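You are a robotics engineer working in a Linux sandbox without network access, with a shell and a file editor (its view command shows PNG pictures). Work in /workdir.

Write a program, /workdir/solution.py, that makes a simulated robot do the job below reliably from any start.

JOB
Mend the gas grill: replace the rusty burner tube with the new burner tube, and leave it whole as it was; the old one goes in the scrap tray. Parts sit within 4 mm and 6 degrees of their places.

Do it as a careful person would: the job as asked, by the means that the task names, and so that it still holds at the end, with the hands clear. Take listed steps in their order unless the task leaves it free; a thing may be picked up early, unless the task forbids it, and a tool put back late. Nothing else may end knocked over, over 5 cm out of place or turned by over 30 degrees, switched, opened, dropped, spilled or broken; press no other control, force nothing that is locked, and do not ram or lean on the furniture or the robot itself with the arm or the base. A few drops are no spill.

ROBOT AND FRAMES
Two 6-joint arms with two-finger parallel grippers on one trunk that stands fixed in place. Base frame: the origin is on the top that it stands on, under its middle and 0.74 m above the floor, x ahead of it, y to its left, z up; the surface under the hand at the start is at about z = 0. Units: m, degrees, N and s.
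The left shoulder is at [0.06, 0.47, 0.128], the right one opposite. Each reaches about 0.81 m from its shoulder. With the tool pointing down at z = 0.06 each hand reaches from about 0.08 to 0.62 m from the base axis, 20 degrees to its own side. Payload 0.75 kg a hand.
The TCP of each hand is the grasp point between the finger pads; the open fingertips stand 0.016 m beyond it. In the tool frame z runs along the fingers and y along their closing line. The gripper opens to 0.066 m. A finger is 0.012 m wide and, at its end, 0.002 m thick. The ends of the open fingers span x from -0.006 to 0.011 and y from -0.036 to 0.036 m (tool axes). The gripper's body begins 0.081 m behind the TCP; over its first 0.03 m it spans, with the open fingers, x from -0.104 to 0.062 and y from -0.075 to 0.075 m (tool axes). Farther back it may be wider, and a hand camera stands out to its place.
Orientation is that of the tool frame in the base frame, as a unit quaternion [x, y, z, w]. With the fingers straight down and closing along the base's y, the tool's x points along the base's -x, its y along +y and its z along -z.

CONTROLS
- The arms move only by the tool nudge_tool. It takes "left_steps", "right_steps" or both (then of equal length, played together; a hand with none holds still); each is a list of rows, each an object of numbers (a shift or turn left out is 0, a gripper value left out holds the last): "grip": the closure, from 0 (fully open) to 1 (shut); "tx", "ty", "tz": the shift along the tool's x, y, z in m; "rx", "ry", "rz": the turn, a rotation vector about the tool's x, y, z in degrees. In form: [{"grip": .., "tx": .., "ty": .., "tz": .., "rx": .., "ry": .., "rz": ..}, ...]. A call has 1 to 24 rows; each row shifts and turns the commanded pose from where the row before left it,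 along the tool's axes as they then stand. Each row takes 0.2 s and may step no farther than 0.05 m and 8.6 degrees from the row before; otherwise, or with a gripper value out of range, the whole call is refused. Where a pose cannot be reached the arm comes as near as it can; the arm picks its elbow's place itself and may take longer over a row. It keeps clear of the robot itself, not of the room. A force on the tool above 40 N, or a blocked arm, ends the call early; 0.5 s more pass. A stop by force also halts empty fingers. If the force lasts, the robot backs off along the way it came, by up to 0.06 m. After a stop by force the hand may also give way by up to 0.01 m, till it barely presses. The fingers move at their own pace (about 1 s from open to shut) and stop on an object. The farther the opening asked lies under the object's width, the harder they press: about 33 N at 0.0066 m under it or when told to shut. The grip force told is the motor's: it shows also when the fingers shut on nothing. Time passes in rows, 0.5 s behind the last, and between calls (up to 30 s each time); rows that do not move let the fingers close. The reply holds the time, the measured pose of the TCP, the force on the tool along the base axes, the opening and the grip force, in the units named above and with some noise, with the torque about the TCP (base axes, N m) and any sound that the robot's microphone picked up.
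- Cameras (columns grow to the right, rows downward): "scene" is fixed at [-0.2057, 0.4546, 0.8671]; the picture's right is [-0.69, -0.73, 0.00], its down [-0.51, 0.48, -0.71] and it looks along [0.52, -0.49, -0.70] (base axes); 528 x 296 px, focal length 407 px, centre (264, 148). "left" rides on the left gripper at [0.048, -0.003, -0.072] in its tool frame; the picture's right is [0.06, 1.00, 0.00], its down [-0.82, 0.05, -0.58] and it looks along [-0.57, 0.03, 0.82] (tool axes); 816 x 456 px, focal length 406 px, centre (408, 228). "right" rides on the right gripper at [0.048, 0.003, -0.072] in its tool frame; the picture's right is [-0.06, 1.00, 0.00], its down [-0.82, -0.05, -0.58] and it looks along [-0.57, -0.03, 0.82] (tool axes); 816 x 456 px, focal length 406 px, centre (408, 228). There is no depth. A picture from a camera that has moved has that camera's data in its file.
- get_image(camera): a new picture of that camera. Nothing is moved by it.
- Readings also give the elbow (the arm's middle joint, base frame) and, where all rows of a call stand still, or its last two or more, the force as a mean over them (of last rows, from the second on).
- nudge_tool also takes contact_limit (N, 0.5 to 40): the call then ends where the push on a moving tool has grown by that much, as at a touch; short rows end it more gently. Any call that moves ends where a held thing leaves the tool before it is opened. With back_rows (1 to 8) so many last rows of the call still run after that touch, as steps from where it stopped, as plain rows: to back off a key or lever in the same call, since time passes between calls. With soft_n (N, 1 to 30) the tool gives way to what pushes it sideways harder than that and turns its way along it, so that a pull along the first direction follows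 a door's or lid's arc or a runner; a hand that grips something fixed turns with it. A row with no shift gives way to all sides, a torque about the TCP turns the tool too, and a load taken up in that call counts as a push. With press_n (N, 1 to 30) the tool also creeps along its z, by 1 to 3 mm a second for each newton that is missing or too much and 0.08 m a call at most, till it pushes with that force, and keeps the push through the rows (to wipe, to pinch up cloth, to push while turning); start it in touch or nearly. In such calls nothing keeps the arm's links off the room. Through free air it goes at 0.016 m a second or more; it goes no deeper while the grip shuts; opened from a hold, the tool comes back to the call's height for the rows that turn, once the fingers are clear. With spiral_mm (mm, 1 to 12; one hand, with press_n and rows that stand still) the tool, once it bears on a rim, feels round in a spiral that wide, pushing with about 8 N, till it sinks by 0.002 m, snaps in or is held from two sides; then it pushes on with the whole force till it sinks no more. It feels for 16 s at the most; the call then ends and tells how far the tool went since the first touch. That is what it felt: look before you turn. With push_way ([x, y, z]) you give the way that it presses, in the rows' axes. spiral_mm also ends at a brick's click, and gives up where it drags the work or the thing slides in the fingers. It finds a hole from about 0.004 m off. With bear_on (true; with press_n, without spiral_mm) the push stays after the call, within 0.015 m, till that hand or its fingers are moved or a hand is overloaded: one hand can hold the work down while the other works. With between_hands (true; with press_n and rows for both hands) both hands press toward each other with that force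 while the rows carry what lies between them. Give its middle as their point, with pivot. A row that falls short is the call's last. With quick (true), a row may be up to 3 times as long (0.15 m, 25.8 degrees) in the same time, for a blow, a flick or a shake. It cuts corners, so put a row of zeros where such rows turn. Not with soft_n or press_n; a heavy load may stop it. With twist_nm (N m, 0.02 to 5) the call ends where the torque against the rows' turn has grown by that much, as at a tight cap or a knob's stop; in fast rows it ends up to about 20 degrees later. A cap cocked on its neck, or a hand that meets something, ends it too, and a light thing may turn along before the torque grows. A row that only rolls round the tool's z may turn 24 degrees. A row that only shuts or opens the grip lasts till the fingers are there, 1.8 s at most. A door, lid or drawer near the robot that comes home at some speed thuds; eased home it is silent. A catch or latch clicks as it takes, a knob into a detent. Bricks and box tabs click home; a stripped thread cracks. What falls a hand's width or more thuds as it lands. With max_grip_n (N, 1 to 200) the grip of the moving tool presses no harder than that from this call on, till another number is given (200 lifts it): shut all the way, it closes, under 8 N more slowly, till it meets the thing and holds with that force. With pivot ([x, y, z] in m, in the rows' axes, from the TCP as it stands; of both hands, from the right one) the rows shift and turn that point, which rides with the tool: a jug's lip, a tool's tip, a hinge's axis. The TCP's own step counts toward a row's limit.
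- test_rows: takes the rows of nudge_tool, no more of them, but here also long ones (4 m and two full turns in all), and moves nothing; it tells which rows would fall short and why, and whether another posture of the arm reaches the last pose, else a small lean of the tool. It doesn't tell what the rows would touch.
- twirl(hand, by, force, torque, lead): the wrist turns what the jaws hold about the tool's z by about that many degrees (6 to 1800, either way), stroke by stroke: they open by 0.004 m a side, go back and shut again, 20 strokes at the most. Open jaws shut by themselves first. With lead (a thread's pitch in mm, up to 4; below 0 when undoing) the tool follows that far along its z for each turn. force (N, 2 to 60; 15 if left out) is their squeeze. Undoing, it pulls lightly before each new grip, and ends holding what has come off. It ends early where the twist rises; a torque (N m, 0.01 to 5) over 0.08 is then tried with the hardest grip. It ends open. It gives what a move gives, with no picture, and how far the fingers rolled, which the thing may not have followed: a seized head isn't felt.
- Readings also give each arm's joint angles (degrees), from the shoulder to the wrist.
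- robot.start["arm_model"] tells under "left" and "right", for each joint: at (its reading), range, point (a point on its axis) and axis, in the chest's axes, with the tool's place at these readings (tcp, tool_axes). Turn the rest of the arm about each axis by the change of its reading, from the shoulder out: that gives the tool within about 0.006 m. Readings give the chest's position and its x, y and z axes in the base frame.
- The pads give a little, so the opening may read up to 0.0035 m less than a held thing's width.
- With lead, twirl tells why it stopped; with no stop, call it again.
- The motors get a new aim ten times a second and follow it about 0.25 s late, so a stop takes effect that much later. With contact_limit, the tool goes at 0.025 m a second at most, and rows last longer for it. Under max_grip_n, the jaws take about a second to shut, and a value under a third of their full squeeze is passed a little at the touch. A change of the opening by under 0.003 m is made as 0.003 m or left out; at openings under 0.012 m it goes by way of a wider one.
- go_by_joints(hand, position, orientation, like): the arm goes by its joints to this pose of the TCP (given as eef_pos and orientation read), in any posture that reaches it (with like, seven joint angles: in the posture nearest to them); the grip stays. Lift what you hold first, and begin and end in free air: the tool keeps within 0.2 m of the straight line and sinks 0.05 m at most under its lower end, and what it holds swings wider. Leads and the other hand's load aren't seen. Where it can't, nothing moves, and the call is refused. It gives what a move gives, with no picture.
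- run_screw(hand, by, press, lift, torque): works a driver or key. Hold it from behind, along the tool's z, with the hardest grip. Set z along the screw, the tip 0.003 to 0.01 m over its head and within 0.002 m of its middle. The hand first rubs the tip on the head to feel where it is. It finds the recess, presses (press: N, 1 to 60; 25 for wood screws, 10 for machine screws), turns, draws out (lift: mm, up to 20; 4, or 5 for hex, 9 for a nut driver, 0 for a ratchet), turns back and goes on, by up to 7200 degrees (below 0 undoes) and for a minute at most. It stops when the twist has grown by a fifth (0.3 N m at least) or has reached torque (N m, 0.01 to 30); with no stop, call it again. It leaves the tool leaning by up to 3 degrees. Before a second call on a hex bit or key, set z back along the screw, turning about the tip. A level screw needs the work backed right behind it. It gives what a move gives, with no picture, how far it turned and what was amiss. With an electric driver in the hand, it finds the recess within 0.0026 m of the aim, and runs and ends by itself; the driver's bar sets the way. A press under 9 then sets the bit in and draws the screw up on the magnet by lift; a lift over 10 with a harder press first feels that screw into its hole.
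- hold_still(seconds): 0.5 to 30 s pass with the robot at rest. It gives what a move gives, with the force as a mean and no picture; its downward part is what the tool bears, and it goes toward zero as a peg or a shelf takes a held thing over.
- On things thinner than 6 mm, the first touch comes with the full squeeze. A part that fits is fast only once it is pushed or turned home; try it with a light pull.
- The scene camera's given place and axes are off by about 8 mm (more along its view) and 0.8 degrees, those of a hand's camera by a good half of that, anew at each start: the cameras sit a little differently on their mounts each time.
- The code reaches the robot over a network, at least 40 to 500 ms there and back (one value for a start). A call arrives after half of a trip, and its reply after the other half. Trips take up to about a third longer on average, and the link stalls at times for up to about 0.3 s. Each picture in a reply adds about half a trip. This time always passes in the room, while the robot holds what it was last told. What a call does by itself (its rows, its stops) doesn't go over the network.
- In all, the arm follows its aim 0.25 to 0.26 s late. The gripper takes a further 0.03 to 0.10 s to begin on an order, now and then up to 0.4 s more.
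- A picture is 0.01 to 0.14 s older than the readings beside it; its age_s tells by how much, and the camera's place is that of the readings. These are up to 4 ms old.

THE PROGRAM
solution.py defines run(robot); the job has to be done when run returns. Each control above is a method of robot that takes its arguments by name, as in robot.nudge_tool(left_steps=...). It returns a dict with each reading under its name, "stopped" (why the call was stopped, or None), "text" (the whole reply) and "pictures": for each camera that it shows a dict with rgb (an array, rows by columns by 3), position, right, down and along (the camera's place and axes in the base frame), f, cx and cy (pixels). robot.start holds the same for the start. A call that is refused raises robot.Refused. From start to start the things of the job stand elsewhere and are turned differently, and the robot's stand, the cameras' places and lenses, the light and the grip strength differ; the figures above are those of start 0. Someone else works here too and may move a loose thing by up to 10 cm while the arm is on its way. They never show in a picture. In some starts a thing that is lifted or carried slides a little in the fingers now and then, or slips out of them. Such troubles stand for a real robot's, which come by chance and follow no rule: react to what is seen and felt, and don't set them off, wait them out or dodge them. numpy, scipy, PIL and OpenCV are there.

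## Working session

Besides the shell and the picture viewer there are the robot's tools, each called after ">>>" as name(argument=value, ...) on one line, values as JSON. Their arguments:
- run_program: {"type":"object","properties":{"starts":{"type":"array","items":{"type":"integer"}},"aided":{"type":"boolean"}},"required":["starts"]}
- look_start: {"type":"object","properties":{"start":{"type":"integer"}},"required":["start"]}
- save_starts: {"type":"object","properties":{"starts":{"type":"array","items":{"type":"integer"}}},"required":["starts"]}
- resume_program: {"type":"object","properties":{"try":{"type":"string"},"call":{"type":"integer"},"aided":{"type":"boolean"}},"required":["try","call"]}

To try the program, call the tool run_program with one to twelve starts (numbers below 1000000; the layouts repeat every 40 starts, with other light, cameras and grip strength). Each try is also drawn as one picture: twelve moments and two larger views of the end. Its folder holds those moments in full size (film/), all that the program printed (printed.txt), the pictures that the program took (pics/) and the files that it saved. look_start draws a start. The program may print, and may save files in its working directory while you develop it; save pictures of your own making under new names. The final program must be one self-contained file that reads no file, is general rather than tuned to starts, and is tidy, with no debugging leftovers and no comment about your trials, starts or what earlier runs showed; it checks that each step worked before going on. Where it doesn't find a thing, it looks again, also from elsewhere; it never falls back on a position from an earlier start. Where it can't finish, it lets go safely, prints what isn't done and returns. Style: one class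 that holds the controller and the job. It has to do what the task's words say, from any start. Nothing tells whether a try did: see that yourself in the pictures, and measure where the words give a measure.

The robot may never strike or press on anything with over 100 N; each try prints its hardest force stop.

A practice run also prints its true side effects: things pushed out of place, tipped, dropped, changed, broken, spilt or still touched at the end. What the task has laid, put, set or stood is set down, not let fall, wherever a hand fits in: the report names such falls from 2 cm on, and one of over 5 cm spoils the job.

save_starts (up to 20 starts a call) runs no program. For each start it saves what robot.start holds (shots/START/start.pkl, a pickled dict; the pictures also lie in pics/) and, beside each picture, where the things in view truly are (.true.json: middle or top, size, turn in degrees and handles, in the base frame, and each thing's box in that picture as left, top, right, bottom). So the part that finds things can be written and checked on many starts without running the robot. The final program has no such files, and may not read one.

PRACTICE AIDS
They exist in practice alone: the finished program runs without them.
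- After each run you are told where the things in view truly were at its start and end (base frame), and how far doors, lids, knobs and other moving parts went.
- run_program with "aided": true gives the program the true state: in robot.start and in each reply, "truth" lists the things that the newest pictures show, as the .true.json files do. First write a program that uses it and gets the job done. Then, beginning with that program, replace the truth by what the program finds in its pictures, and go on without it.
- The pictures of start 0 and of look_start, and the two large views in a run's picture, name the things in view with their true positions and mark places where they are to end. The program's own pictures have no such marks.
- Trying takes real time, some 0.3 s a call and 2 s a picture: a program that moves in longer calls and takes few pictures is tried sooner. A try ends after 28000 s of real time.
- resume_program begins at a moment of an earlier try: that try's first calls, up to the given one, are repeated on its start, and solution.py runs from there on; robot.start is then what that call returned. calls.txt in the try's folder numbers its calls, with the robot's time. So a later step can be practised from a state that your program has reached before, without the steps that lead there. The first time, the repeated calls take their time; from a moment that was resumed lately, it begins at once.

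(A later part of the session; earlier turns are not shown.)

```bash
cd /workdir; cat src/00_head.py src/10_vision.py src/20_models.py
```

```text
"""Replace the rusty burner tube of a gas grill with two arms and their hand cameras.

Poses are 4 x 4 matrices in the base frame, lengths are metres, angles are degrees.
"""
from contextlib import suppress
from itertools import product
from types import SimpleNamespace

import cv2
import numpy as np
from numpy.linalg import inv, norm
from scipy.optimize import least_squares
from scipy.spatial.transform import Rotation


# ---------------------------------------------------------------- geometry

def shift(x=0.0, y=0.0, z=0.0):
    """A translation; the arguments may be arrays."""
    x, y, z = np.broadcast_arrays(x, y, z)
    pose = np.tile(np.eye(4), x.shape + (1, 1))
    pose[..., :3, 3] = np.stack([x, y, z], -1)
    return pose


def turn(axis, angle):
    """A rotation about "x", "y" or "z"; the angle may be an array."""
    angle = np.radians(angle)
    i, j = {"x": (1, 2), "y": (2, 0), "z": (0, 1)}[axis]
    pose = np.tile(np.eye(4), np.shape(angle) + (1, 1))
    pose[..., i, i] = pose[..., j, j] = np.cos(angle)
    pose[..., j, i] = np.sin(angle)
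    pose[..., i, j] = -np.sin(angle)
    return pose


def from_vector(v):
    """The pose with translation v[:3] and rotation vector v[3:] in radians."""
    pose = shift(*v[:3])
    pose[:3, :3] = cv2.Rodrigues(np.array(v[3:], float))[0]
    return pose


def to_vector(pose):
    return np.r_[pose[:3, 3], Rotation.from_matrix(pose[:3, :3]).as_rotvec()]


def apply(pose, points):
    return points @ np.swapaxes(pose[..., :3, :3], -1, -2) + pose[..., None, :3, 3]


def gap(a, b):
    """Distance and angle between two poses."""
    v = to_vector(inv(a) @ b)
    return norm(v[:3]), np.degrees(norm(v[3:]))


def yaw_of(pose):
    return np.degrees(np.arctan2(pose[1, 0], pose[0, 0]))


def tilt_of(pose):
    return np.degrees(np.arccos(np.clip(pose[2, 2], -1, 1)))


def flat(x, y, yaw, z=0.0):
    return shift(x, y, z) @ turn("z", yaw)


def flattened(pose):
    """The pose laid flat on the table."""
    return flat(*pose[:2, 3], yaw_of(pose))


def raised(pose, dz):
    return shift(z=dz) @ pose


def pointing_down(yaw, pitch=0.0, roll=0.0):
    """Tool axes that face the direction yaw; pitch swings the fingertips forward."""
    return turn("z", yaw) @ turn("x", roll) @ turn("y", 180 - pitch)


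# ---------------------------------------------------------------- the arms

SIDES = {"left": 1, "right": -1}
SHOULDER = np.array([0.06, 0.47, 0.128])
UPPER_ARM = (0.05955, 0.3)
FOREARM = 0.3
WRIST_TO_TCP = 0.2
JOINT_LOW = np.array([-170, -100, 24.5, -120, 12, -170])
JOINT_HIGH = np.array([170, 67, 165, 120, 123, 170])
USUAL_PLAY = np.array([0.18, 0.8, 0.38, 0.13, 0.14, 0.12])
FULL_OPENING = 0.066


def make_arm(name):
    """An arm: offset is how far its joints truly stand from their readings, eye its camera's mount."""
    return SimpleNamespace(
        name=name, side=SIDES[name], shoulder=SHOULDER * (1, SIDES[name], 1), offset=np.zeros(6),
        stated_eye=None, eye=None, lead=np.zeros(6), play=USUAL_PLAY.copy(),
        doubt=np.array([np.diag([play, 0.3 * play]) ** 2 for play in USUAL_PLAY]))


def forward(arm, q):
    """Pose of the TCP for joint angles q[..., 6]."""
    q = np.moveaxis(np.asarray(q, float), -1, 0)
    return (shift(*arm.shoulder) @ turn("z", -q[0]) @ turn("y", q[1])
            @ shift(UPPER_ARM[0], 0, UPPER_ARM[1]) @ turn("y", q[2]) @ shift(z=FOREARM)
            @ turn("z", -q[3]) @ turn("y", q[4]) @ turn("z", -q[5]) @ shift(z=WRIST_TO_TCP))


def inverse(arm, pose):
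    """Elbow-up joint angles for TCP poses; out of reach, the elbow comes out straight."""
    wrist = pose[..., :3, 3] - WRIST_TO_TCP * pose[..., :3, 2] - arm.shoulder
    waist = -np.arctan2(wrist[..., 1], wrist[..., 0])
    upper, crank = np.hypot(*UPPER_ARM), np.arctan2(*UPPER_ARM)
    bend = np.arccos(np.clip(((wrist ** 2).sum(-1) - upper ** 2 - FOREARM ** 2)
                             / (2 * upper * FOREARM), -1, 1))
    lean = (np.arctan2(np.hypot(wrist[..., 0], wrist[..., 1]), wrist[..., 2])
            - np.arctan2(FOREARM * np.sin(bend), upper + FOREARM * np.cos(bend)))
    m = turn("y", -np.degrees(lean + bend)) @ turn("z", np.degrees(waist)) @ pose
    return np.degrees(np.stack([
        waist, lean - crank, bend + crank, -np.arctan2(m[..., 1, 2], m[..., 0, 2]),
        np.arccos(np.clip(m[..., 2, 2], -1, 1)), -np.arctan2(m[..., 2, 1], -m[..., 2, 0])], -1))


def read_pose(reply, arm):
    pose = shift(*reply[arm.name + "_eef_pos"])
    pose[:3, :3] = Rotation.from_quat(reply[arm.name + "_orientation"]).as_matrix()
    return pose


# ---------------------------------------------------------------- seeing edges

GREY, RED, YELLOW, EITHER, STEEL, RUST = range(6)
POINT, TANGENT, BRIGHT, FACING = (slice(i, i + 3) for i in (0, 3, 6, 9))
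RADIUS, CHANNEL = 12, 13


def edge(a, b, bright, count, channel=GREY, radius=0.0, facing=(0, 0, 0)):
    """Samples of a straight edge; bright points to the side with more of the channel.

    With a radius it is one flank of a bright round bar whose axis runs from a to b.
    With facing, it shows only to a camera on that side.
    """
    a, b = np.array(a, float), np.array(b, float)
    points = a + np.outer((np.arange(count) + 0.5) / count, b - a)
    rest = np.r_[(b - a) / norm(b - a), bright, facing, radius, channel]
    return np.c_[points, np.tile(rest, (count, 1))]


def bar(a, b, radius, count, channel=GREY, facing=(0, 0, 0)):
    return np.vstack([edge(a, b, (0, 0, 0), count, channel, s * radius, facing) for s in (-1, 1)])


def spot(centre, u, v, count, channel=GREY):
    """Samples round a dark ellipse with the half axes u and v."""
    angles = np.arange(count) * 2 * np.pi / count
    rays = np.outer(np.cos(angles), u) + np.outer(np.sin(angles), v)
    sides = np.outer(-np.sin(angles), u) + np.outer(np.cos(angles), v)
    normal = np.cross(u, v)
    return np.vstack([edge(centre + ray - side, centre + ray + side, ray, 1, channel,
                           facing=normal / norm(normal)) for ray, side in zip(rays, sides)])


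def moved(model, pose):
    model = model.copy()
    model[:, POINT] = apply(pose, model[:, POINT])
    for column in (TANGENT, BRIGHT, FACING):
        model[:, column] = model[:, column] @ pose[:3, :3].T
    return model


def gradients(rgb, blur):
    """For grey, red and yellow, the gradient of a measure that hardly depends on the light."""
    r, g, b = np.moveaxis(cv2.GaussianBlur(rgb.astype(np.float32), (0, 0), blur), -1, 0)
    grey = (r + g + b) / 3
    channels = (60 * np.log(grey + 25), 120 * (r - (g + b) / 2) / (grey + 60),
                100 * ((r + g) / 2 - b) / (grey + 60))
    return [np.dstack([cv2.Sobel(c, cv2.CV_32F, 1, 0), cv2.Sobel(c, cv2.CV_32F, 0, 1)]) / 8
            for c in channels]


def make_view(picture):
    axes = Rotation.from_matrix(np.c_[picture["right"], picture["down"], picture["along"]])
    pose = shift(*picture["position"])
    pose[:3, :3] = axes.as_matrix()
    rgb = np.ascontiguousarray(picture["rgb"])
    return SimpleNamespace(rgb=rgb, pose=pose, f=picture["f"], slopes=gradients(rgb, 0.6),
                           centre=np.array([picture["cx"], picture["cy"]]) - 0.5,
                           hidden=np.zeros(rgb.shape[:2], np.uint8), tint=np.ones(3))


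def pixels(view, points):
    """Where points in the camera's frame show in its picture."""
    depth = points[..., 2:]
    return np.where(depth > 0.015, view.f * points[..., :2] / np.maximum(depth, 0.015)
                    + view.centre, -1000.0)


def sample(image, uv, outside=0, mode=cv2.INTER_LINEAR):
    return cv2.remap(image, uv.astype(np.float32), None, mode, borderValue=outside)


def hide(view, points, margin=4):
    """Mark the convex outline of points in the base frame as hidden from the view."""
    points = apply(inv(view.pose), points)
    points[:, 2] = np.maximum(points[:, 2], 0.016)
    outline = cv2.convexHull(pixels(view, points).astype(np.int32))
    cv2.fillConvexPoly(view.hidden, outline, 1)
    cv2.polylines(view.hidden, [outline], True, 1, 2 * margin)


def outline_in(view, model, pose):
    """Points in the camera's frame, their normals in the picture and whether they face it."""
    model = moved(model, inv(view.pose) @ pose)
    points, radius = model[:, POINT], model[:, RADIUS]
    across = np.cross(model[:, TANGENT], points)
    across /= norm(across, axis=1, keepdims=True) + 1e-12
    side = np.where(radius != 0, -np.sign(radius), np.sign((across * model[:, BRIGHT]).sum(1)))
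    normals = across[:, :2] / (norm(across[:, :2], axis=1, keepdims=True) + 1e-12)
    facing = -(model[:, FACING] * points).sum(1) / norm(points, axis=1)
    shows = (facing > 0.3) | ~model[:, FACING].any(1)
    return points + across * radius[:, None], normals * side[:, None], shows


def match_edges(view, model, pose, reach):
    """Look along each sample's normal, reach pixels either way, for the edge it stands for."""
    points, normals, shows = outline_in(view, model, pose)
    uv = pixels(view, points)
    steps = np.arange(-reach - 0.5, reach + 0.6, 0.5)
    rays = uv[:, None] + normals[:, None] * steps[:, None]
    strength = np.zeros(rays.shape[:2])
    for channel in np.unique(model[:, CHANNEL]).astype(int):
        rows = model[:, CHANNEL] == channel
        nx, ny = normals[rows].T[:, :, None]
        for source in ((GREY, RED) if channel == EITHER else (channel,)):
            gx, gy = np.moveaxis(sample(view.slopes[source], rays[rows], 0, cv2.INTER_CUBIC), -1, 0)
            along = np.abs(gx * nx + gy * ny) if channel == EITHER else gx * nx + gy * ny
            strength[rows] += np.maximum(along - np.abs(gx * ny - gy * nx), 0)
    hidden = sample(view.hidden, rays, 1, cv2.INTER_NEAREST) > 0
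    strength[hidden] = 0
    before, here, after = strength[:, :-2], strength[:, 1:-1], strength[:, 2:]
    peaks = (here >= before) & (here > after) & (here > 1.5)
    merit = peaks * np.sqrt(here) * np.exp(-0.85 * (steps[1:-1] / reach) ** 2)
    best = np.arange(len(uv)), merit.argmax(1)
    curve = np.minimum(before[best] - 2 * here[best] + after[best], -1e-6)
    offset = steps[1:-1][best[1]] + 0.25 * (before[best] - after[best]) / curve
    shows &= ~hidden[:, len(steps) // 2]
    return uv + normals * offset[:, None], normals, shows & (merit[best] > 0), shows


def fit(view, model, pose, frame, sigma, reaches, start=np.zeros(6)):
    """Move the model onto the picture's edges.

    The pose may change by about sigma (metres, degrees) along and round the axes of frame.
    """
    sigma = np.r_[sigma[:3], np.radians(sigma[3:])]
    v, local = start * sigma, inv(frame) @ pose
    hits, shows = np.zeros(0), np.zeros(1)
    for reach in reaches:
        found, normals, good, shows = match_edges(view, model, frame @ from_vector(v) @ local, reach)
        if good.sum() < 6:
            hits = np.zeros(0)
            break
        found, normals, used = found[good], normals[good], model[good]
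        scale = max(0.8, reach / 4)
        axes = inv(view.pose) @ frame
        for _ in range(3):
            points = outline_in(view, used, frame @ from_vector(v) @ local)[0]
            miss = ((pixels(view, points) - found) * normals).sum(1)
            pull = np.c_[normals, -(normals * points[:, :2]).sum(1) / points[:, 2]]
            pull = (pull * view.f / points[:, 2:]) @ axes[:3, :3]
            slope = np.c_[pull, np.cross(apply(inv(axes), points) - v[:3], pull)]
            weight = 1 / (1 + (miss / scale) ** 2) / (2 * scale) ** 2
            normal = (slope.T * weight) @ slope + np.diag(sigma ** -2)
            v = v - np.linalg.solve(normal, (slope.T * weight) @ miss + v / sigma ** 2)
        hits = np.exp(-0.5 * (miss / 1.2) ** 2)
    return SimpleNamespace(pose=frame @ from_vector(v) @ local, hits=hits.sum(),
                           share=hits.sum() / max(shows.sum(), 20),
                           merit=hits.sum() - 0.3 * shows.sum() - 0.5 * norm(v / sigma) ** 2)


def best_fit(view, model, pose, frame, sigma, reaches, tries):
    """The best of several fits, begun from scattered poses."""
    starts = np.random.default_rng(0).normal(size=(tries, 6)) * (np.arange(tries) > 0)[:, None]
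    return max((fit(view, model, pose, frame, sigma, reaches, s) for s in starts),
               key=lambda result: result.merit)


def top_view(view, centre, half, z, cell):
    """The picture drawn onto the level z round centre, and which cells it really shows."""
    ticks = np.arange(-round(half / cell), round(half / cell) + 1) * cell
    x, y = np.meshgrid(centre[0] + ticks, centre[1] + ticks)
    uv = pixels(view, apply(inv(view.pose), np.dstack([x, y, np.full_like(x, z)])))
    distance = norm(view.pose[:3, 3] - (centre[0], centre[1], z))
    smooth = cv2.GaussianBlur(view.rgb, (0, 0), max(0.3, 0.35 * cell * view.f / distance))
    return sample(smooth, uv), sample(view.hidden, uv, 1, cv2.INTER_NEAREST) == 0


def is_rust(view, rgb):
    r, g, b = np.moveaxis((rgb + 8.0) / view.tint, -1, 0)
    return (r > 1.3 * g) & (r < 2.4 * g) & (g > 1.1 * b) & (g < 1.8 * b) & (rgb.min(-1) < 180)


def is_yellow(view, rgb):
    r, g, b = np.moveaxis((rgb + 8.0) / view.tint, -1, 0)
    return (g > 1.5 * b) & (r < 1.6 * g)


def steel_tone(view, rgb):
    """A measure that is high for what is bright and without colour."""
    levels = np.log((rgb + 8.0) / view.tint)
    return 2 * levels.min(-1) - levels.max(-1)


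def stripes(view, rgb, channel, normal, cell):
    """How much each cell of a top view lies on a stripe of steel or rust as wide as a tube."""
    tone = is_rust(view, rgb) if channel == RUST else steel_tone(view, rgb)
    tone = cv2.GaussianBlur(tone.astype(np.float32), (0, 0), 0.004 / cell)
    step = np.round(normal * 0.024 / cell).astype(int)
    rise = np.maximum(tone - np.maximum(np.roll(tone, step, (1, 0)), np.roll(tone, -step, (1, 0))), 0)
    return rise / (rise + 0.15) - 0.2


def borders(slopes, channel, normal, slack):
    """How much each cell of a top view lies within slack cells of an edge with that normal."""
    (nx, ny), total = normal, 0
    for source in ((GREY, RED) if channel == EITHER else (channel,)):
        gx, gy = np.moveaxis(slopes[source], -1, 0)
        along = np.abs(gx * nx + gy * ny) if channel == EITHER else gx * nx + gy * ny
        total = total + np.maximum(along - 1.5 * np.abs(gx * ny - gy * nx), 0)
    total = cv2.dilate((total / (total + 3)).astype(np.float32), np.ones((2 * slack + 1,) * 2))
    return total - cv2.blur(total, (15, 15)) / 2 - 0.1


def scan(view, model, z, centre, half, yaws, count, cell=0.002, slack=1):
    """Slide and turn a model that rests at height z over a square; return its best poses."""
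    model = moved(model, shift(z=z))
    level = np.median(model[:, 2])
    size = round(half / cell)
    side, pad = 2 * size + 1, round((norm(model[:, :2], axis=1).max() + 0.06) / cell)
    rgb, shown = top_view(view, centre, (size + pad) * cell, level, cell)
    shown = cv2.erode(shown.astype(np.uint8), np.ones((2 * slack + 3,) * 2)).astype(np.float32)
    slopes, responses = gradients(rgb, 0.5), {}
< truncated lines 347-454 >
...rray([0, 0.0983, 0]), (0, 0.0035, 0), (0.0035, 0, 0), 10, EITHER),
            spot(np.array([0, 0.0983, 0.0025]), (0.0035, 0, 0), (0, 0.0035, 0), 10)]
    rows[-1][:, FACING] = 0, 0.37, 0.93
    ports = np.vstack([spot(np.array([0, k * 0.008, 0.0241]), (0.00104, 0, 0), (0, 0.00104, 0),
                            8 if abs(k) == 8 else 4) for k in range(-8, 9)])
    ports[:, FACING] *= 1.6
    for y, angle in product((-0.1085, -0.0785), range(75, 286, 15)):
        rows.append(moved(edge((-0.001, y, 0.026), (0.001, y, 0.026), (0, 1, 0), 1, EITHER,
                               facing=(0, 0, 1.2)), rolled(angle)))
    for s in (-1, 1):
        inward, side = (-s, 0, 0), (0.6 * s, 0, 0)
        rows += [moved(ports, rolled(s * 38)),
                 edge((s * 0.0038, -0.1017, 0.0258), (s * 0.0038, -0.0863, 0.0258), (s, 0, 0), 6, facing=top),
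                 edge((-0.0038, s * 0.0077 - 0.094, 0.0258), (0.0038, s * 0.0077 - 0.094, 0.0258),
                      (0, s, 0), 6, facing=top),
                 edge((s * 0.0141, 0.088, 0.0025), (s * 0.0141, 0.1095, 0.0025), inward, 6, EITHER),
                 edge((s * 0.0141, 0.085, 0), (s * 0.0141, 0.1095, 0), inward, 8, EITHER, facing=under),
                 edge((s * 0.011, 0.07, 0.002), (s * 0.011, 0.085, 0), inward, 4, EITHER, facing=under),
                 edge((s * 0.011, 0.07, 0.002), (s * 0.011, 0.07, 0.0238), (0, 1, 0), 8, EITHER, facing=side),
                 edge((s * 0.011, 0.07, 0.0238), (s * 0.011, 0.088, 0.0025), (0, 1, 0), 10, EITHER,
                      facing=side)]
    return np.vstack(rows)


def tube_flanks(channel):
    return bar((0, -0.1, 0.013), (0, 0.075, 0.013), 0.0113, 24, channel)


def finger_edges(opening):
    rows = []
    for s in (-1, 1):
        y = s * opening / 2
        rows += [edge((-0.0022, y, 0.016), (-0.019, y + s * 0.0047, -0.03), (0, -s, 0), 20),
                 edge((0.0077, y, 0.016), (-0.0022, y, 0.016), (0, -s, 0), 8),
                 edge((0.0077, y + s * 0.0017, 0.016), (0.0139, y + s * 0.0153, -0.015),
                      (1, 0, 0.3), 20)]
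    return np.vstack(rows)


def finger_hull(opening, side):
    """Corners, in the tool's frame, of what a finger hides from its camera."""
    corners = np.array([(-0.0022, 0, 0.016), (0.0077, 0, 0.016), (0.0077, 0.0017, 0.016),
                        (-0.026, 0.0068, -0.05), (0.0185, 0.0255, -0.038), (0.012, 0.06, -0.05),
                        (-0.026, 0.09, -0.05)])
    return (corners + (0, opening / 2, 0)) * (1, side, 1)


def tray_edges():
    a, b, z = 0.06, 0.14, 0.028
    return np.vstack([edge((s * a, 0.01 - b, z), (s * a, b - 0.01, z), (-s, 0, 0), 30, YELLOW)
                      for s in (-1, 1)]
                     + [edge((0.01 - a, s * b, z), (a - 0.01, s * b, z), (0, -s, 0), 15, YELLOW)
                        for s in (-1, 1)])


def box_corners(size):
    """Corners of a box of half width, half length and height that stands on its origin."""
    return np.array(list(product((-size[0], size[0]), (-size[1], size[1]), (0, size[2]))))


def make_tray():
    return SimpleNamespace(name="scrap tray", edges=tray_edges(), rough=tray_edges(), period=0,
                           size=(0.06, 0.14, 0.028), turns=(0, 180), pose=None, roll=0, seen=False)


def make_part(grasps, **facts):
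    """A part of the grill.

    seat is its pose in the grill, and up to entry above that it can touch what guides it there.
    The fingers come opened to spread and close on width. Its pattern repeats along y with period.
    rough is the model that is scanned for, solids are boxes that hide what lies behind the part.
    Between two looks it may move in the fingers by about creep; the hand makes up for a turn of
    up to leeway round each of its axes. Each grasp is a pose of the TCP in the part's frame and
    its cost. To drag the part, a grasp may be shifted by one of its handles. A tube that does not
    lie upright keeps a level pose, and roll is how far it is turned from that.
    """
    part = SimpleNamespace(**facts, pose=None, roll=0, seen=False, held=None, untouched=True)
    part.grasps, part.awkward = (np.array(column) for column in zip(*grasps))
    part.shunned = {name: np.zeros(len(grasps)) for name in SIDES}
    part.corners = box_corners(part.size)
    part.drags = np.array([shift(x, y) @ grasp for x, y in part.handles for grasp in part.grasps])
    part.rough = facts.get("rough", part.edges[::2])
    part.solids = facts.get("solids", [part.corners])
    part.outline = np.array(list(product((-1, 0, 1), np.linspace(-1, 1, 9), [0]))) * part.size
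    return part


def make_grate():
    grasps = [(shift(0, y, 0.0155) @ pointing_down(facing, pitch, roll) @ shift(z=-0.004 - abs(roll) / 2500),
               (pitch / 30) ** 2 + (roll / 8) ** 2 + 70 * abs(y))
              for facing, pitch, roll, y in product((0, 180), (0, 8, 16, 24), (-5, 0, 5),
                                                    (-0.022, 0, 0.022))]
    solids = ([box_corners((0.08, 0.0025, 0.005)) + (0, k * 0.022, 0.013) for k in range(-5, 6)]
              + [box_corners((0.003, 0.114, 0.006)) + (s * 0.077, 0, 0.012) for s in (-1, 1)])
    return make_part(grasps, name="grate", edges=grate_edges(), size=(0.08, 0.114, 0.018),
                     solids=solids, seat=shift(HALF_PITCH, 0, 0.107), offcentre=0,
                     spread=0.058, width=0.048, period=0.022, turns=(0, 180), rolls=(-5, 0, 5),
                     creep=(0.0002, 0.001, 0.0015, 1.5, 1.5, 1), leeway=(6, 4, 10),
                     handles=product((-0.045, 0, 0.045), (-0.066, 0, 0.066)))


def make_shield():
    grasps = [(shift(0, y, 0.008) @ pointing_down(facing, pitch) @ shift(z=-0.012),
               (pitch / 35) ** 2 + 25 * abs(y))
              for facing, pitch, y in product((90, -90), (0, 7, 14, 21), (-0.012, 0, 0.012))]
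    return make_part(grasps, name="heat shield", edges=shield_edges(), size=(0.028, 0.113, 0.026),
                     seat=shift(HALF_PITCH, 0, 0.075), entry=0.016, offcentre=0,
                     spread=FULL_OPENING, width=0.0556, period=0.0492, turns=(0, 180), rolls=(-6, 0, 6),
                     creep=(0.001, 0.0015, 0.0015, 1.5, 2, 1), leeway=(6, 3, 10),
                     handles=product([0], (-0.08, -0.04, 0, 0.04, 0.08)))


def make_tube(name, colour):
    leans = [(0, 0), (0, 4), (0, 8), (0, 16), (0, 24), (7, 0), (7, 5), (7, 11), (7, 16), (7, 24),
             (14, 0), (14, 3), (15, 8), (15, 16), (18, 0), (28, 0), (28, 7), (28, 16)]
    grasps = [(shift(0, y, 0.013) @ pointing_down(facing, pitch, signed) @ shift(z=-(roll / 480) ** 2)
               @ inv(PADS), (pitch / 35) ** 2 + (roll / 12) ** 2 + 60 * abs(y))
              for (pitch, roll), facing, y in product(leans, (90, -90), (-0.008, 0, 0.008))
              for signed in sorted({-roll, roll})]
    rough = np.vstack([edge((0, -0.107, 0.015), (0, 0.107, 0.015), (1, 0, 0), 40, colour),
                       tube_flanks(GREY if colour == STEEL else EITHER)])
    return make_part(grasps, name=name, edges=tube_edges(), rough=rough, size=(0.014, 0.11, 0.026),
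                     seat=shift(HALF_PITCH, 0.004, 0.046), entry=0.024, offcentre=0.004,
                     spread=0.03, width=0.0205, period=0.008, turns=(0,), rolls=range(-45, 46, 15),
                     creep=(0.001, 0.0015, 0.0015, 1.5, 2, 1), leeway=(6, 1.5, 10),
                     handles=product([0], (-0.06, -0.03, 0, 0.03, 0.055)))


def rustiness(view, tube):
    """For points on the back of a tube at that pose, whether they show the colour of rust."""
    back = np.array(list(product(np.linspace(-0.008, 0.008, 9), np.linspace(-0.1, 0.07, 170), [0.02])))
    return is_rust(view, colours_at(view, apply(tube, back)))


def gleam(view, tube):
    """For points along a tube at that level pose, whether it outshines what lies on either side."""
    points = np.array(list(product((-0.017, 0, 0.017), np.linspace(-0.1, 0.07, 35), [0.013])))
    uv = pixels(view, apply(inv(view.pose) @ tube, points)).reshape(3, -1, 2)
    left, back, right = steel_tone(view, sample(view.rgb, uv))
    return (back > np.maximum(left, right) + 0.1)[~sample(view.hidden, uv, 1, cv2.INTER_NEAREST).any(0)]


def yellowness(view, tray):
    floor = np.array(list(product(np.linspace(-0.04, 0.04, 9), np.linspace(-0.12, 0.12, 25), [0.004])))
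    return is_yellow(view, colours_at(view, apply(tray, floor)))


def share_of(flags):
    return flags.sum() / max(len(flags), 1)


def guess_poses(view, thing, z, centre, half, rolls):
    """Poses up to half from centre at which a thing that rests at about height z may show.

    A tube is found as a line first, which off the table may slope. It is then tried along that
    line, either way round and with each of the rolls.
    """
    poses = scan(view, thing.rough, z, centre, half, np.arange(0, 180, 2.5), 12)
    if len(thing.turns) > 1:
        return poses[:4]
    sigma = (0.003, 0.001, 0.006, 3.5, 0.3, 3) if z else (0.003, 0.001, 0.0005, 0.3, 0.3, 3)
    fits = [best_fit(view, tube_flanks(EITHER), pose, pose, sigma, reaches_for(view, pose, 0.005), 3)
            for pose in poses]
    lines = []
    for result in sorted(fits, key=lambda r: -r.merit):
        if all((np.abs(inv(line) @ result.pose)[(0, 1, 0), (3, 3, 1)] > (0.004, 0.03, 0.05)).any()
               for line in lines):
            lines.append(result.pose)
    slides = (shift(y=np.arange(-5, 6) * thing.period)[:, None] @ turn("z", (0, 180))).reshape(-1, 4, 4)
    return [max((fit(view, thing.edges, pose, pose, (0.002, 0.003, 0.002, 1, 2, 1),
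                     reaches_for(view, pose, 0.003)[::2]) for pose in line @ slides @ rolled(roll)),
                key=lambda r: r.merit).pose for line, roll in product(lines[:4], rolls)]


def levelled(pose):
    """For the true pose of a thing, the pose to handle it by and its roll."""
    roll = np.degrees(np.arctan2(-pose[2, 0], pose[2, 2]))
    return (pose, 0) if abs(roll) < 45 else (pose @ rolled(-roll), roll)


def track(view, thing, pose, frame, sigma, trusted=False):
    """Fit a thing near pose, also one step of its pattern to either side.

    A trusted pose is not given up for such a step as long as it suits the picture.
    """
    if trusted:
        first = best_fit(view, thing.edges, pose, frame, sigma, reaches_for(view, pose, 0.002), 4)
        if first.share > 0.6 and abs((inv(pose) @ first.pose)[1, 3]) < 0.0025:
            return first
    first = best_fit(view, thing.edges, pose, frame, sigma, reaches_for(view, pose, 2.5 * max(sigma[:3])), 6)
    if not thing.period or first.share < 0.3:
        return first
    results = [fit(view, thing.edges, first.pose @ shift(y=k * thing.period), frame, sigma, (3, 2))
               for k in (-1, 0, 1)]
    return max(results, key=lambda r: r.merit - 3 * norm(r.pose[:3, 3] - pose[:3, 3]) / thing.period)


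def track_in_hand(view, part):
    """The pose of a held part, or None; it may have slid, swung or rolled between the pads."""
    pose, pads = view.tool @ part.held, view.tool @ PADS
    edges = moved(part.edges, rolled(part.roll))
    edges[~edges[:, FACING].any(1), CHANNEL] = EITHER
    part = SimpleNamespace(**{**vars(part), "edges": edges})
    frame = pose.copy()
    frame[:3, 3] = pads[:3, 3]
    result = track(view, part, pose, frame, part.creep, trusted=True)
    if result.share < 0.62 or result.hits < 45:
        along = "x" if abs(part.held[0, 0]) > 0.5 else "y"
        starts = [raised(pads, -slide) @ turn("y", swing) @ inv(pads) @ frame @ turn(along, roll)
                  @ inv(frame) @ pose for slide, swing, roll in product(
                      (-0.003, 0, 0.004, 0.009), (-30, -20, -12, -6, 0, 6, 12, 20, 30), part.rolls)]
        wide = np.multiply(part.creep, (1, 1, 1.3, 2, 2, 1))
        results = [fit(view, edges[::2], start, start @ inv(pose) @ frame, wide, (16, 9, 5, 3))
                   for start in starts]
        results = [track(view, part, r.pose, r.pose @ inv(pose) @ frame, wide)
                   for r in sorted(results, key=lambda r: -r.merit)[:4]]
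        result = max([result] + results, key=lambda r: r.merit)
    return result.pose if result.share > 0.52 and result.hits > 45 else None


def hold(part, held):
    """Note how a part lies in the fingers, and work out the grasp to place it by.

    That is the true grasp, but turned no farther from the planned one than the part's leeway;
    skew is the angle that is left over. The grasp aloft is higher by as much as the part droops.
    """
    turned = np.degrees(to_vector(inv(part.way.grasp @ held))[3:])
    excess = turned - np.clip(turned, np.negative(part.leeway), part.leeway)
    pads = shift(*(inv(held) @ PADS)[:3, 3])
    rest = pads @ from_vector(np.r_[0, 0, 0, -np.radians(excess)]) @ inv(pads)
    part.held, part.grasp, part.skew = held, rest @ inv(held), norm(excess)
    part.aloft = raised(part.grasp, -min(apply(rest, part.corners)[:, 2].min(), 0))


def alike(thing, pose, other):
    """Of the poses that look the same for a thing, the one that is turned most like other."""
    return min((pose @ turn("z", yaw) for yaw in thing.turns), key=lambda p: gap(p, other)[1])


def expected(thing, pose):
    """Whether pose is about where the thing was last known to be."""
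    last = None if thing.pose is None else thing.pose @ rolled(thing.roll)
    return last is not None and np.less(gap(alike(thing, pose, last), last), (0.006, 4)).all()


def sits(part, goal, height, level=0.009):
    """Whether every corner of the part is that near to where it is at goal."""
    miss = apply(alike(part, part.pose, goal), part.corners) - apply(goal, part.corners)
    return np.abs(miss[:, 2]).max() < height and norm(miss[:, :2], axis=1).max() < level


OTHER_HALF = np.vstack([rim_edges(), moved(grate_edges(), shift(-HALF_PITCH, 0, 0.107))])
WHOLE_GRILL = np.vstack([OTHER_HALF, moved(grate_edges(), shift(HALF_PITCH, 0, 0.107))])
GRILL_BOXES = ((0.173, 0.123, 0.128), (0.206, 0.055, 0.11), (0.16, 0.136, 0.1), (0.1, 0.156, 0.09))
ROBOT_BOXES = [(shift(x=-0.1), (0.115, 0.025, 1)), (shift(), (0.045, 0.045, 0.09))] + [
    (flat(SHOULDER[0], side * SHOULDER[1], yaw), (0.11, 0.05, 1))
    for side, yaw in product((1, -1), (0, 45, 90, 135))]


def sight_grill(view, model, near):
    """The pose of the grill in a hand's picture, or None; the camera's pose may be degrees off."""
    poses = scan(view, model[::3], 0, near[:2, 3], 0.2, yaw_of(near) + np.arange(-90, 90, 3), 3, 0.004)
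    results = []
    for pose in [near] + poses:
        rough = best_fit(view, rim_edges(), pose, raised(pose, RIM[2]),
                         (0.015, 0.015, 0.015, 4, 4, 3), (40, 25, 15, 8), 3)
        results.append(best_fit(view, model, rough.pose, rough.pose @ shift(z=RIM[2]),
                                (0.003, 0.003, 0.003, 1, 1, 0.7), (8, 5, 3, 3), 4))
    result = max(results, key=lambda r: r.merit)
    return result.pose if result.share > 0.6 and result.hits > len(model) / 4 else None
```

```bash
cd /workdir; sed -n 205,264p src/10_vision.py; sed -n 1,75p src/20_models.py
```

```text
def scan(view, model, z, centre, half, yaws, count, cell=0.002, slack=1):
    """Slide and turn a model that rests at height z over a square; return its best poses."""
    model = moved(model, shift(z=z))
    level = np.median(model[:, 2])
    size = round(half / cell)
    side, pad = 2 * size + 1, round((norm(model[:, :2], axis=1).max() + 0.06) / cell)
    rgb, shown = top_view(view, centre, (size + pad) * cell, level, cell)
    shown = cv2.erode(shown.astype(np.uint8), np.ones((2 * slack + 3,) * 2)).astype(np.float32)
    slopes, responses = gradients(rgb, 0.5), {}

    def response(channel, octant):
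        if (channel, octant) not in responses:
            normal = np.array([np.cos(octant * np.pi / 8), np.sin(octant * np.pi / 8)])
            responses[channel, octant] = shown * (
                stripes(view, rgb, channel, normal, cell) if channel in (STEEL, RUST)
                else borders(slopes, channel, normal, slack))
        return responses[channel, octant]

    eye = view.pose[:3, 3]
    scores = np.zeros((len(yaws), side, side), np.float32)
    for score, yaw in zip(scores, yaws):
        points, normals, shows = outline_in(view, model, flat(*centre[:2], yaw))
        marks = []
        for ray in (points, points + 1e-4 * np.c_[-normals[:, 1], normals[:, 0], 0 * shows]):
            ray = ray @ view.pose[:3, :3].T
            marks.append(eye[:2] + ray[:, :2] * (level - eye[2]) / ray[:, 2:])
        run = marks[1] - marks[0]
        octants = np.round(np.arctan2(run[:, 0], -run[:, 1]) * 8 / np.pi).astype(int) % 16
        cells = np.clip(np.round((marks[0] - centre[:2]) / cell).astype(int), -pad, pad) + pad
        for (i, j), octant, channel in zip(cells[shows], octants[shows], model[shows, CHANNEL]):
            score += response(int(channel), octant)[j:j + side, i:i + side]
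    poses = []
    for _ in range(count):
        k, j, i = np.unravel_index(scores.argmax(), scores.shape)
        poses.append(flat(centre[0] + (i - size) * cell, centre[1] + (j - size) * cell, yaws[k], z))
        near = np.abs((np.asarray(yaws) - yaws[k] + 90) % 180 - 90) < 10
        scores[near, max(j - 5, 0):j + 6, max(i - 5, 0):i + 6] = -np.inf
    return poses


def reaches_for(view, pose, distance):
    """How many pixels to search, round by round, for something up to that far from pose."""
    first = np.clip(distance * view.f / norm(view.pose[:3, 3] - pose[:3, 3]), 5, 30)
    return [round(first), round(0.6 * first), max(round(0.3 * first), 3), 3, 2]


def colours_at(view, points):
    """The colours at those of the points, in the base frame, that the view shows."""
    uv = pixels(view, apply(inv(view.pose), points))[None]
    return sample(view.rgb, uv)[sample(view.hidden, uv, 1, cv2.INTER_NEAREST) == 0]


def hide_fingers(view, opening):
    """Mark the fingers as hidden; they are grey, so their colour is the camera's tint."""
    for side in (-1, 1):
        hide(view, apply(view.tool, finger_hull(opening, side)))
    grey = view.rgb[cv2.erode(view.hidden, np.ones((25, 25))) > 0] + 8.0
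    view.tint = np.median(grey / grey[:, 1:2], axis=0)


# ---------------------------------------------------------------- the things

RIM = (0.166, 0.116, 0.128)
HALF_PITCH = 0.084
PADS = shift(z=0.008)
RESTING_ROLLS = (0, 98, -98, 180)
TUBE_ENDS = np.array([(0, -0.094, 0.026), (0, 0.098, 0.003)])


def rim_edges():
    a, b, z = RIM
    return np.vstack([edge((s * a, -b, z), (s * a, b, z), (s, 0, 0), 30, RED) for s in (-1, 1)]
                     + [edge((-a, s * b, z), (a, s * b, z), (0, s, 0), 40, RED) for s in (-1, 1)])


def grate_edges():
    rows = [bar((-0.07, y, 0.0155), (0.07, y, 0.0155), 0.0024, 8) for y in np.arange(-5, 6) * 0.022]
    for s in (-1, 1):
        rows.append(edge((s * 0.08, -0.112, 0.018), (s * 0.08, 0.112, 0.018), (-s, 0, 0), 40))
        rows += [edge((s * 0.074, y - 0.006, 0.018), (s * 0.074, y + 0.006, 0.018), (s, 0, 0), 2)
                 for y in np.arange(-4.5, 5) * 0.022]
        rows += [edge((s * 0.074, e * 0.114, 0.018), (s * 0.08, e * 0.114, 0.018), (0, -e, 0), 3)
                 for e in (-1, 1)]
    return np.vstack(rows)


def shield_edges():
    rows = []
    for s in (-1, 1):
        for y in np.arange(-2, 3) * 0.0492:
            rows += [edge((s * 0.026, y + e * 0.0146, 0.0129), (s * 0.002, y + e * 0.0146, 0.025),
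                          (0, -e, 0), 5) for e in (-1, 1)]
            rows.append(edge((s * 0.0281, y - 0.014, 0.0119), (s * 0.0281, y + 0.014, 0.0119),
                             (-s, 0, 0), 6, EITHER))
        for y in np.arange(-1.5, 2) * 0.0492:
            rows += [edge((s * x, y - 0.008, 0.0118), (s * x, y + 0.008, 0.0118), (s * e, 0, 0), 3)
                     for x, e in ((0.0281, -1), (0.0259, 1))]
    return np.vstack(rows)


def rolled(angle):
    """A turn of a tube round its own axis."""
    return shift(z=0.013) @ turn("y", angle) @ shift(z=-0.013)


def tube_edges():
    """The collar with its window lies toward -y, the wedge and the tab with its hole toward +y."""
    top, under = (0, 0, 5), (0, 0, -3)
    rows = [bar((0, -0.076, 0.013), (0, 0.06, 0.013), 0.01106, 24, EITHER),
            bar((0, -0.07, 0.013), (0, 0.064, 0.013), 0.01106, 14, EITHER, under),
            bar((0, -0.106, 0.013), (0, -0.082, 0.013), 0.013, 5, EITHER),
            edge((-0.011, 0.0693, 0.0238), (0.011, 0.0693, 0.0238), (0, 1, 0), 20, EITHER, facing=top),
            edge((-0.011, 0.07, 0.002), (0.011, 0.07, 0.002), (0, 1, 0), 8, EITHER, facing=under),
            edge((-0.014, 0.1095, 0.0025), (0.014, 0.1095, 0.0025), (0, 1, 0), 8, EITHER,
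                 facing=(0, 0.21, 0.98)),
            edge((-0.014, 0.1095, 0), (0.014, 0.1095, 0), (0, 1, 0), 12, EITHER, facing=under),
            spot(np.array([0, 0.0983, 0]), (0, 0.0035, 0), (0.0035, 0, 0), 10, EITHER),
            spot(np.array([0, 0.0983, 0.0025]), (0.0035, 0, 0), (0, 0.0035, 0), 10)]
    rows[-1][:, FACING] = 0, 0.37, 0.93
    ports = np.vstack([spot(np.array([0, k * 0.008, 0.0241]), (0.00104, 0, 0), (0, 0.00104, 0),
                            8 if abs(k) == 8 else 4) for k in range(-8, 9)])
    ports[:, FACING] *= 1.6
    for y, angle in product((-0.1085, -0.0785), range(75, 286, 15)):
        rows.append(moved(edge((-0.001, y, 0.026), (0.001, y, 0.026), (0, 1, 0), 1, EITHER,
                               facing=(0, 0, 1.2)), rolled(angle)))
    for s in (-1, 1):
        inward, side = (-s, 0, 0), (0.6 * s, 0, 0)
        rows += [moved(ports, rolled(s * 38)),
                 edge((s * 0.0038, -0.1017, 0.0258), (s * 0.0038, -0.0863, 0.0258), (s, 0, 0), 6, facing=top),
                 edge((-0.0038, s * 0.0077 - 0.094, 0.0258), (0.0038, s * 0.0077 - 0.094, 0.0258),
                      (0, s, 0), 6, facing=top),
                 edge((s * 0.0141, 0.088, 0.0025), (s * 0.0141, 0.1095, 0.0025), inward, 6, EITHER),
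                 edge((s * 0.0141, 0.085, 0), (s * 0.0141, 0.1095, 0), inward, 8, EITHER, facing=under),
                 edge((s * 0.011, 0.07, 0.002), (s * 0.011, 0.085, 0), inward, 4, EITHER, facing=under),
                 edge((s * 0.011, 0.07, 0.002), (s * 0.011, 0.07, 0.0238), (0, 1, 0), 8, EITHER, facing=side),
```

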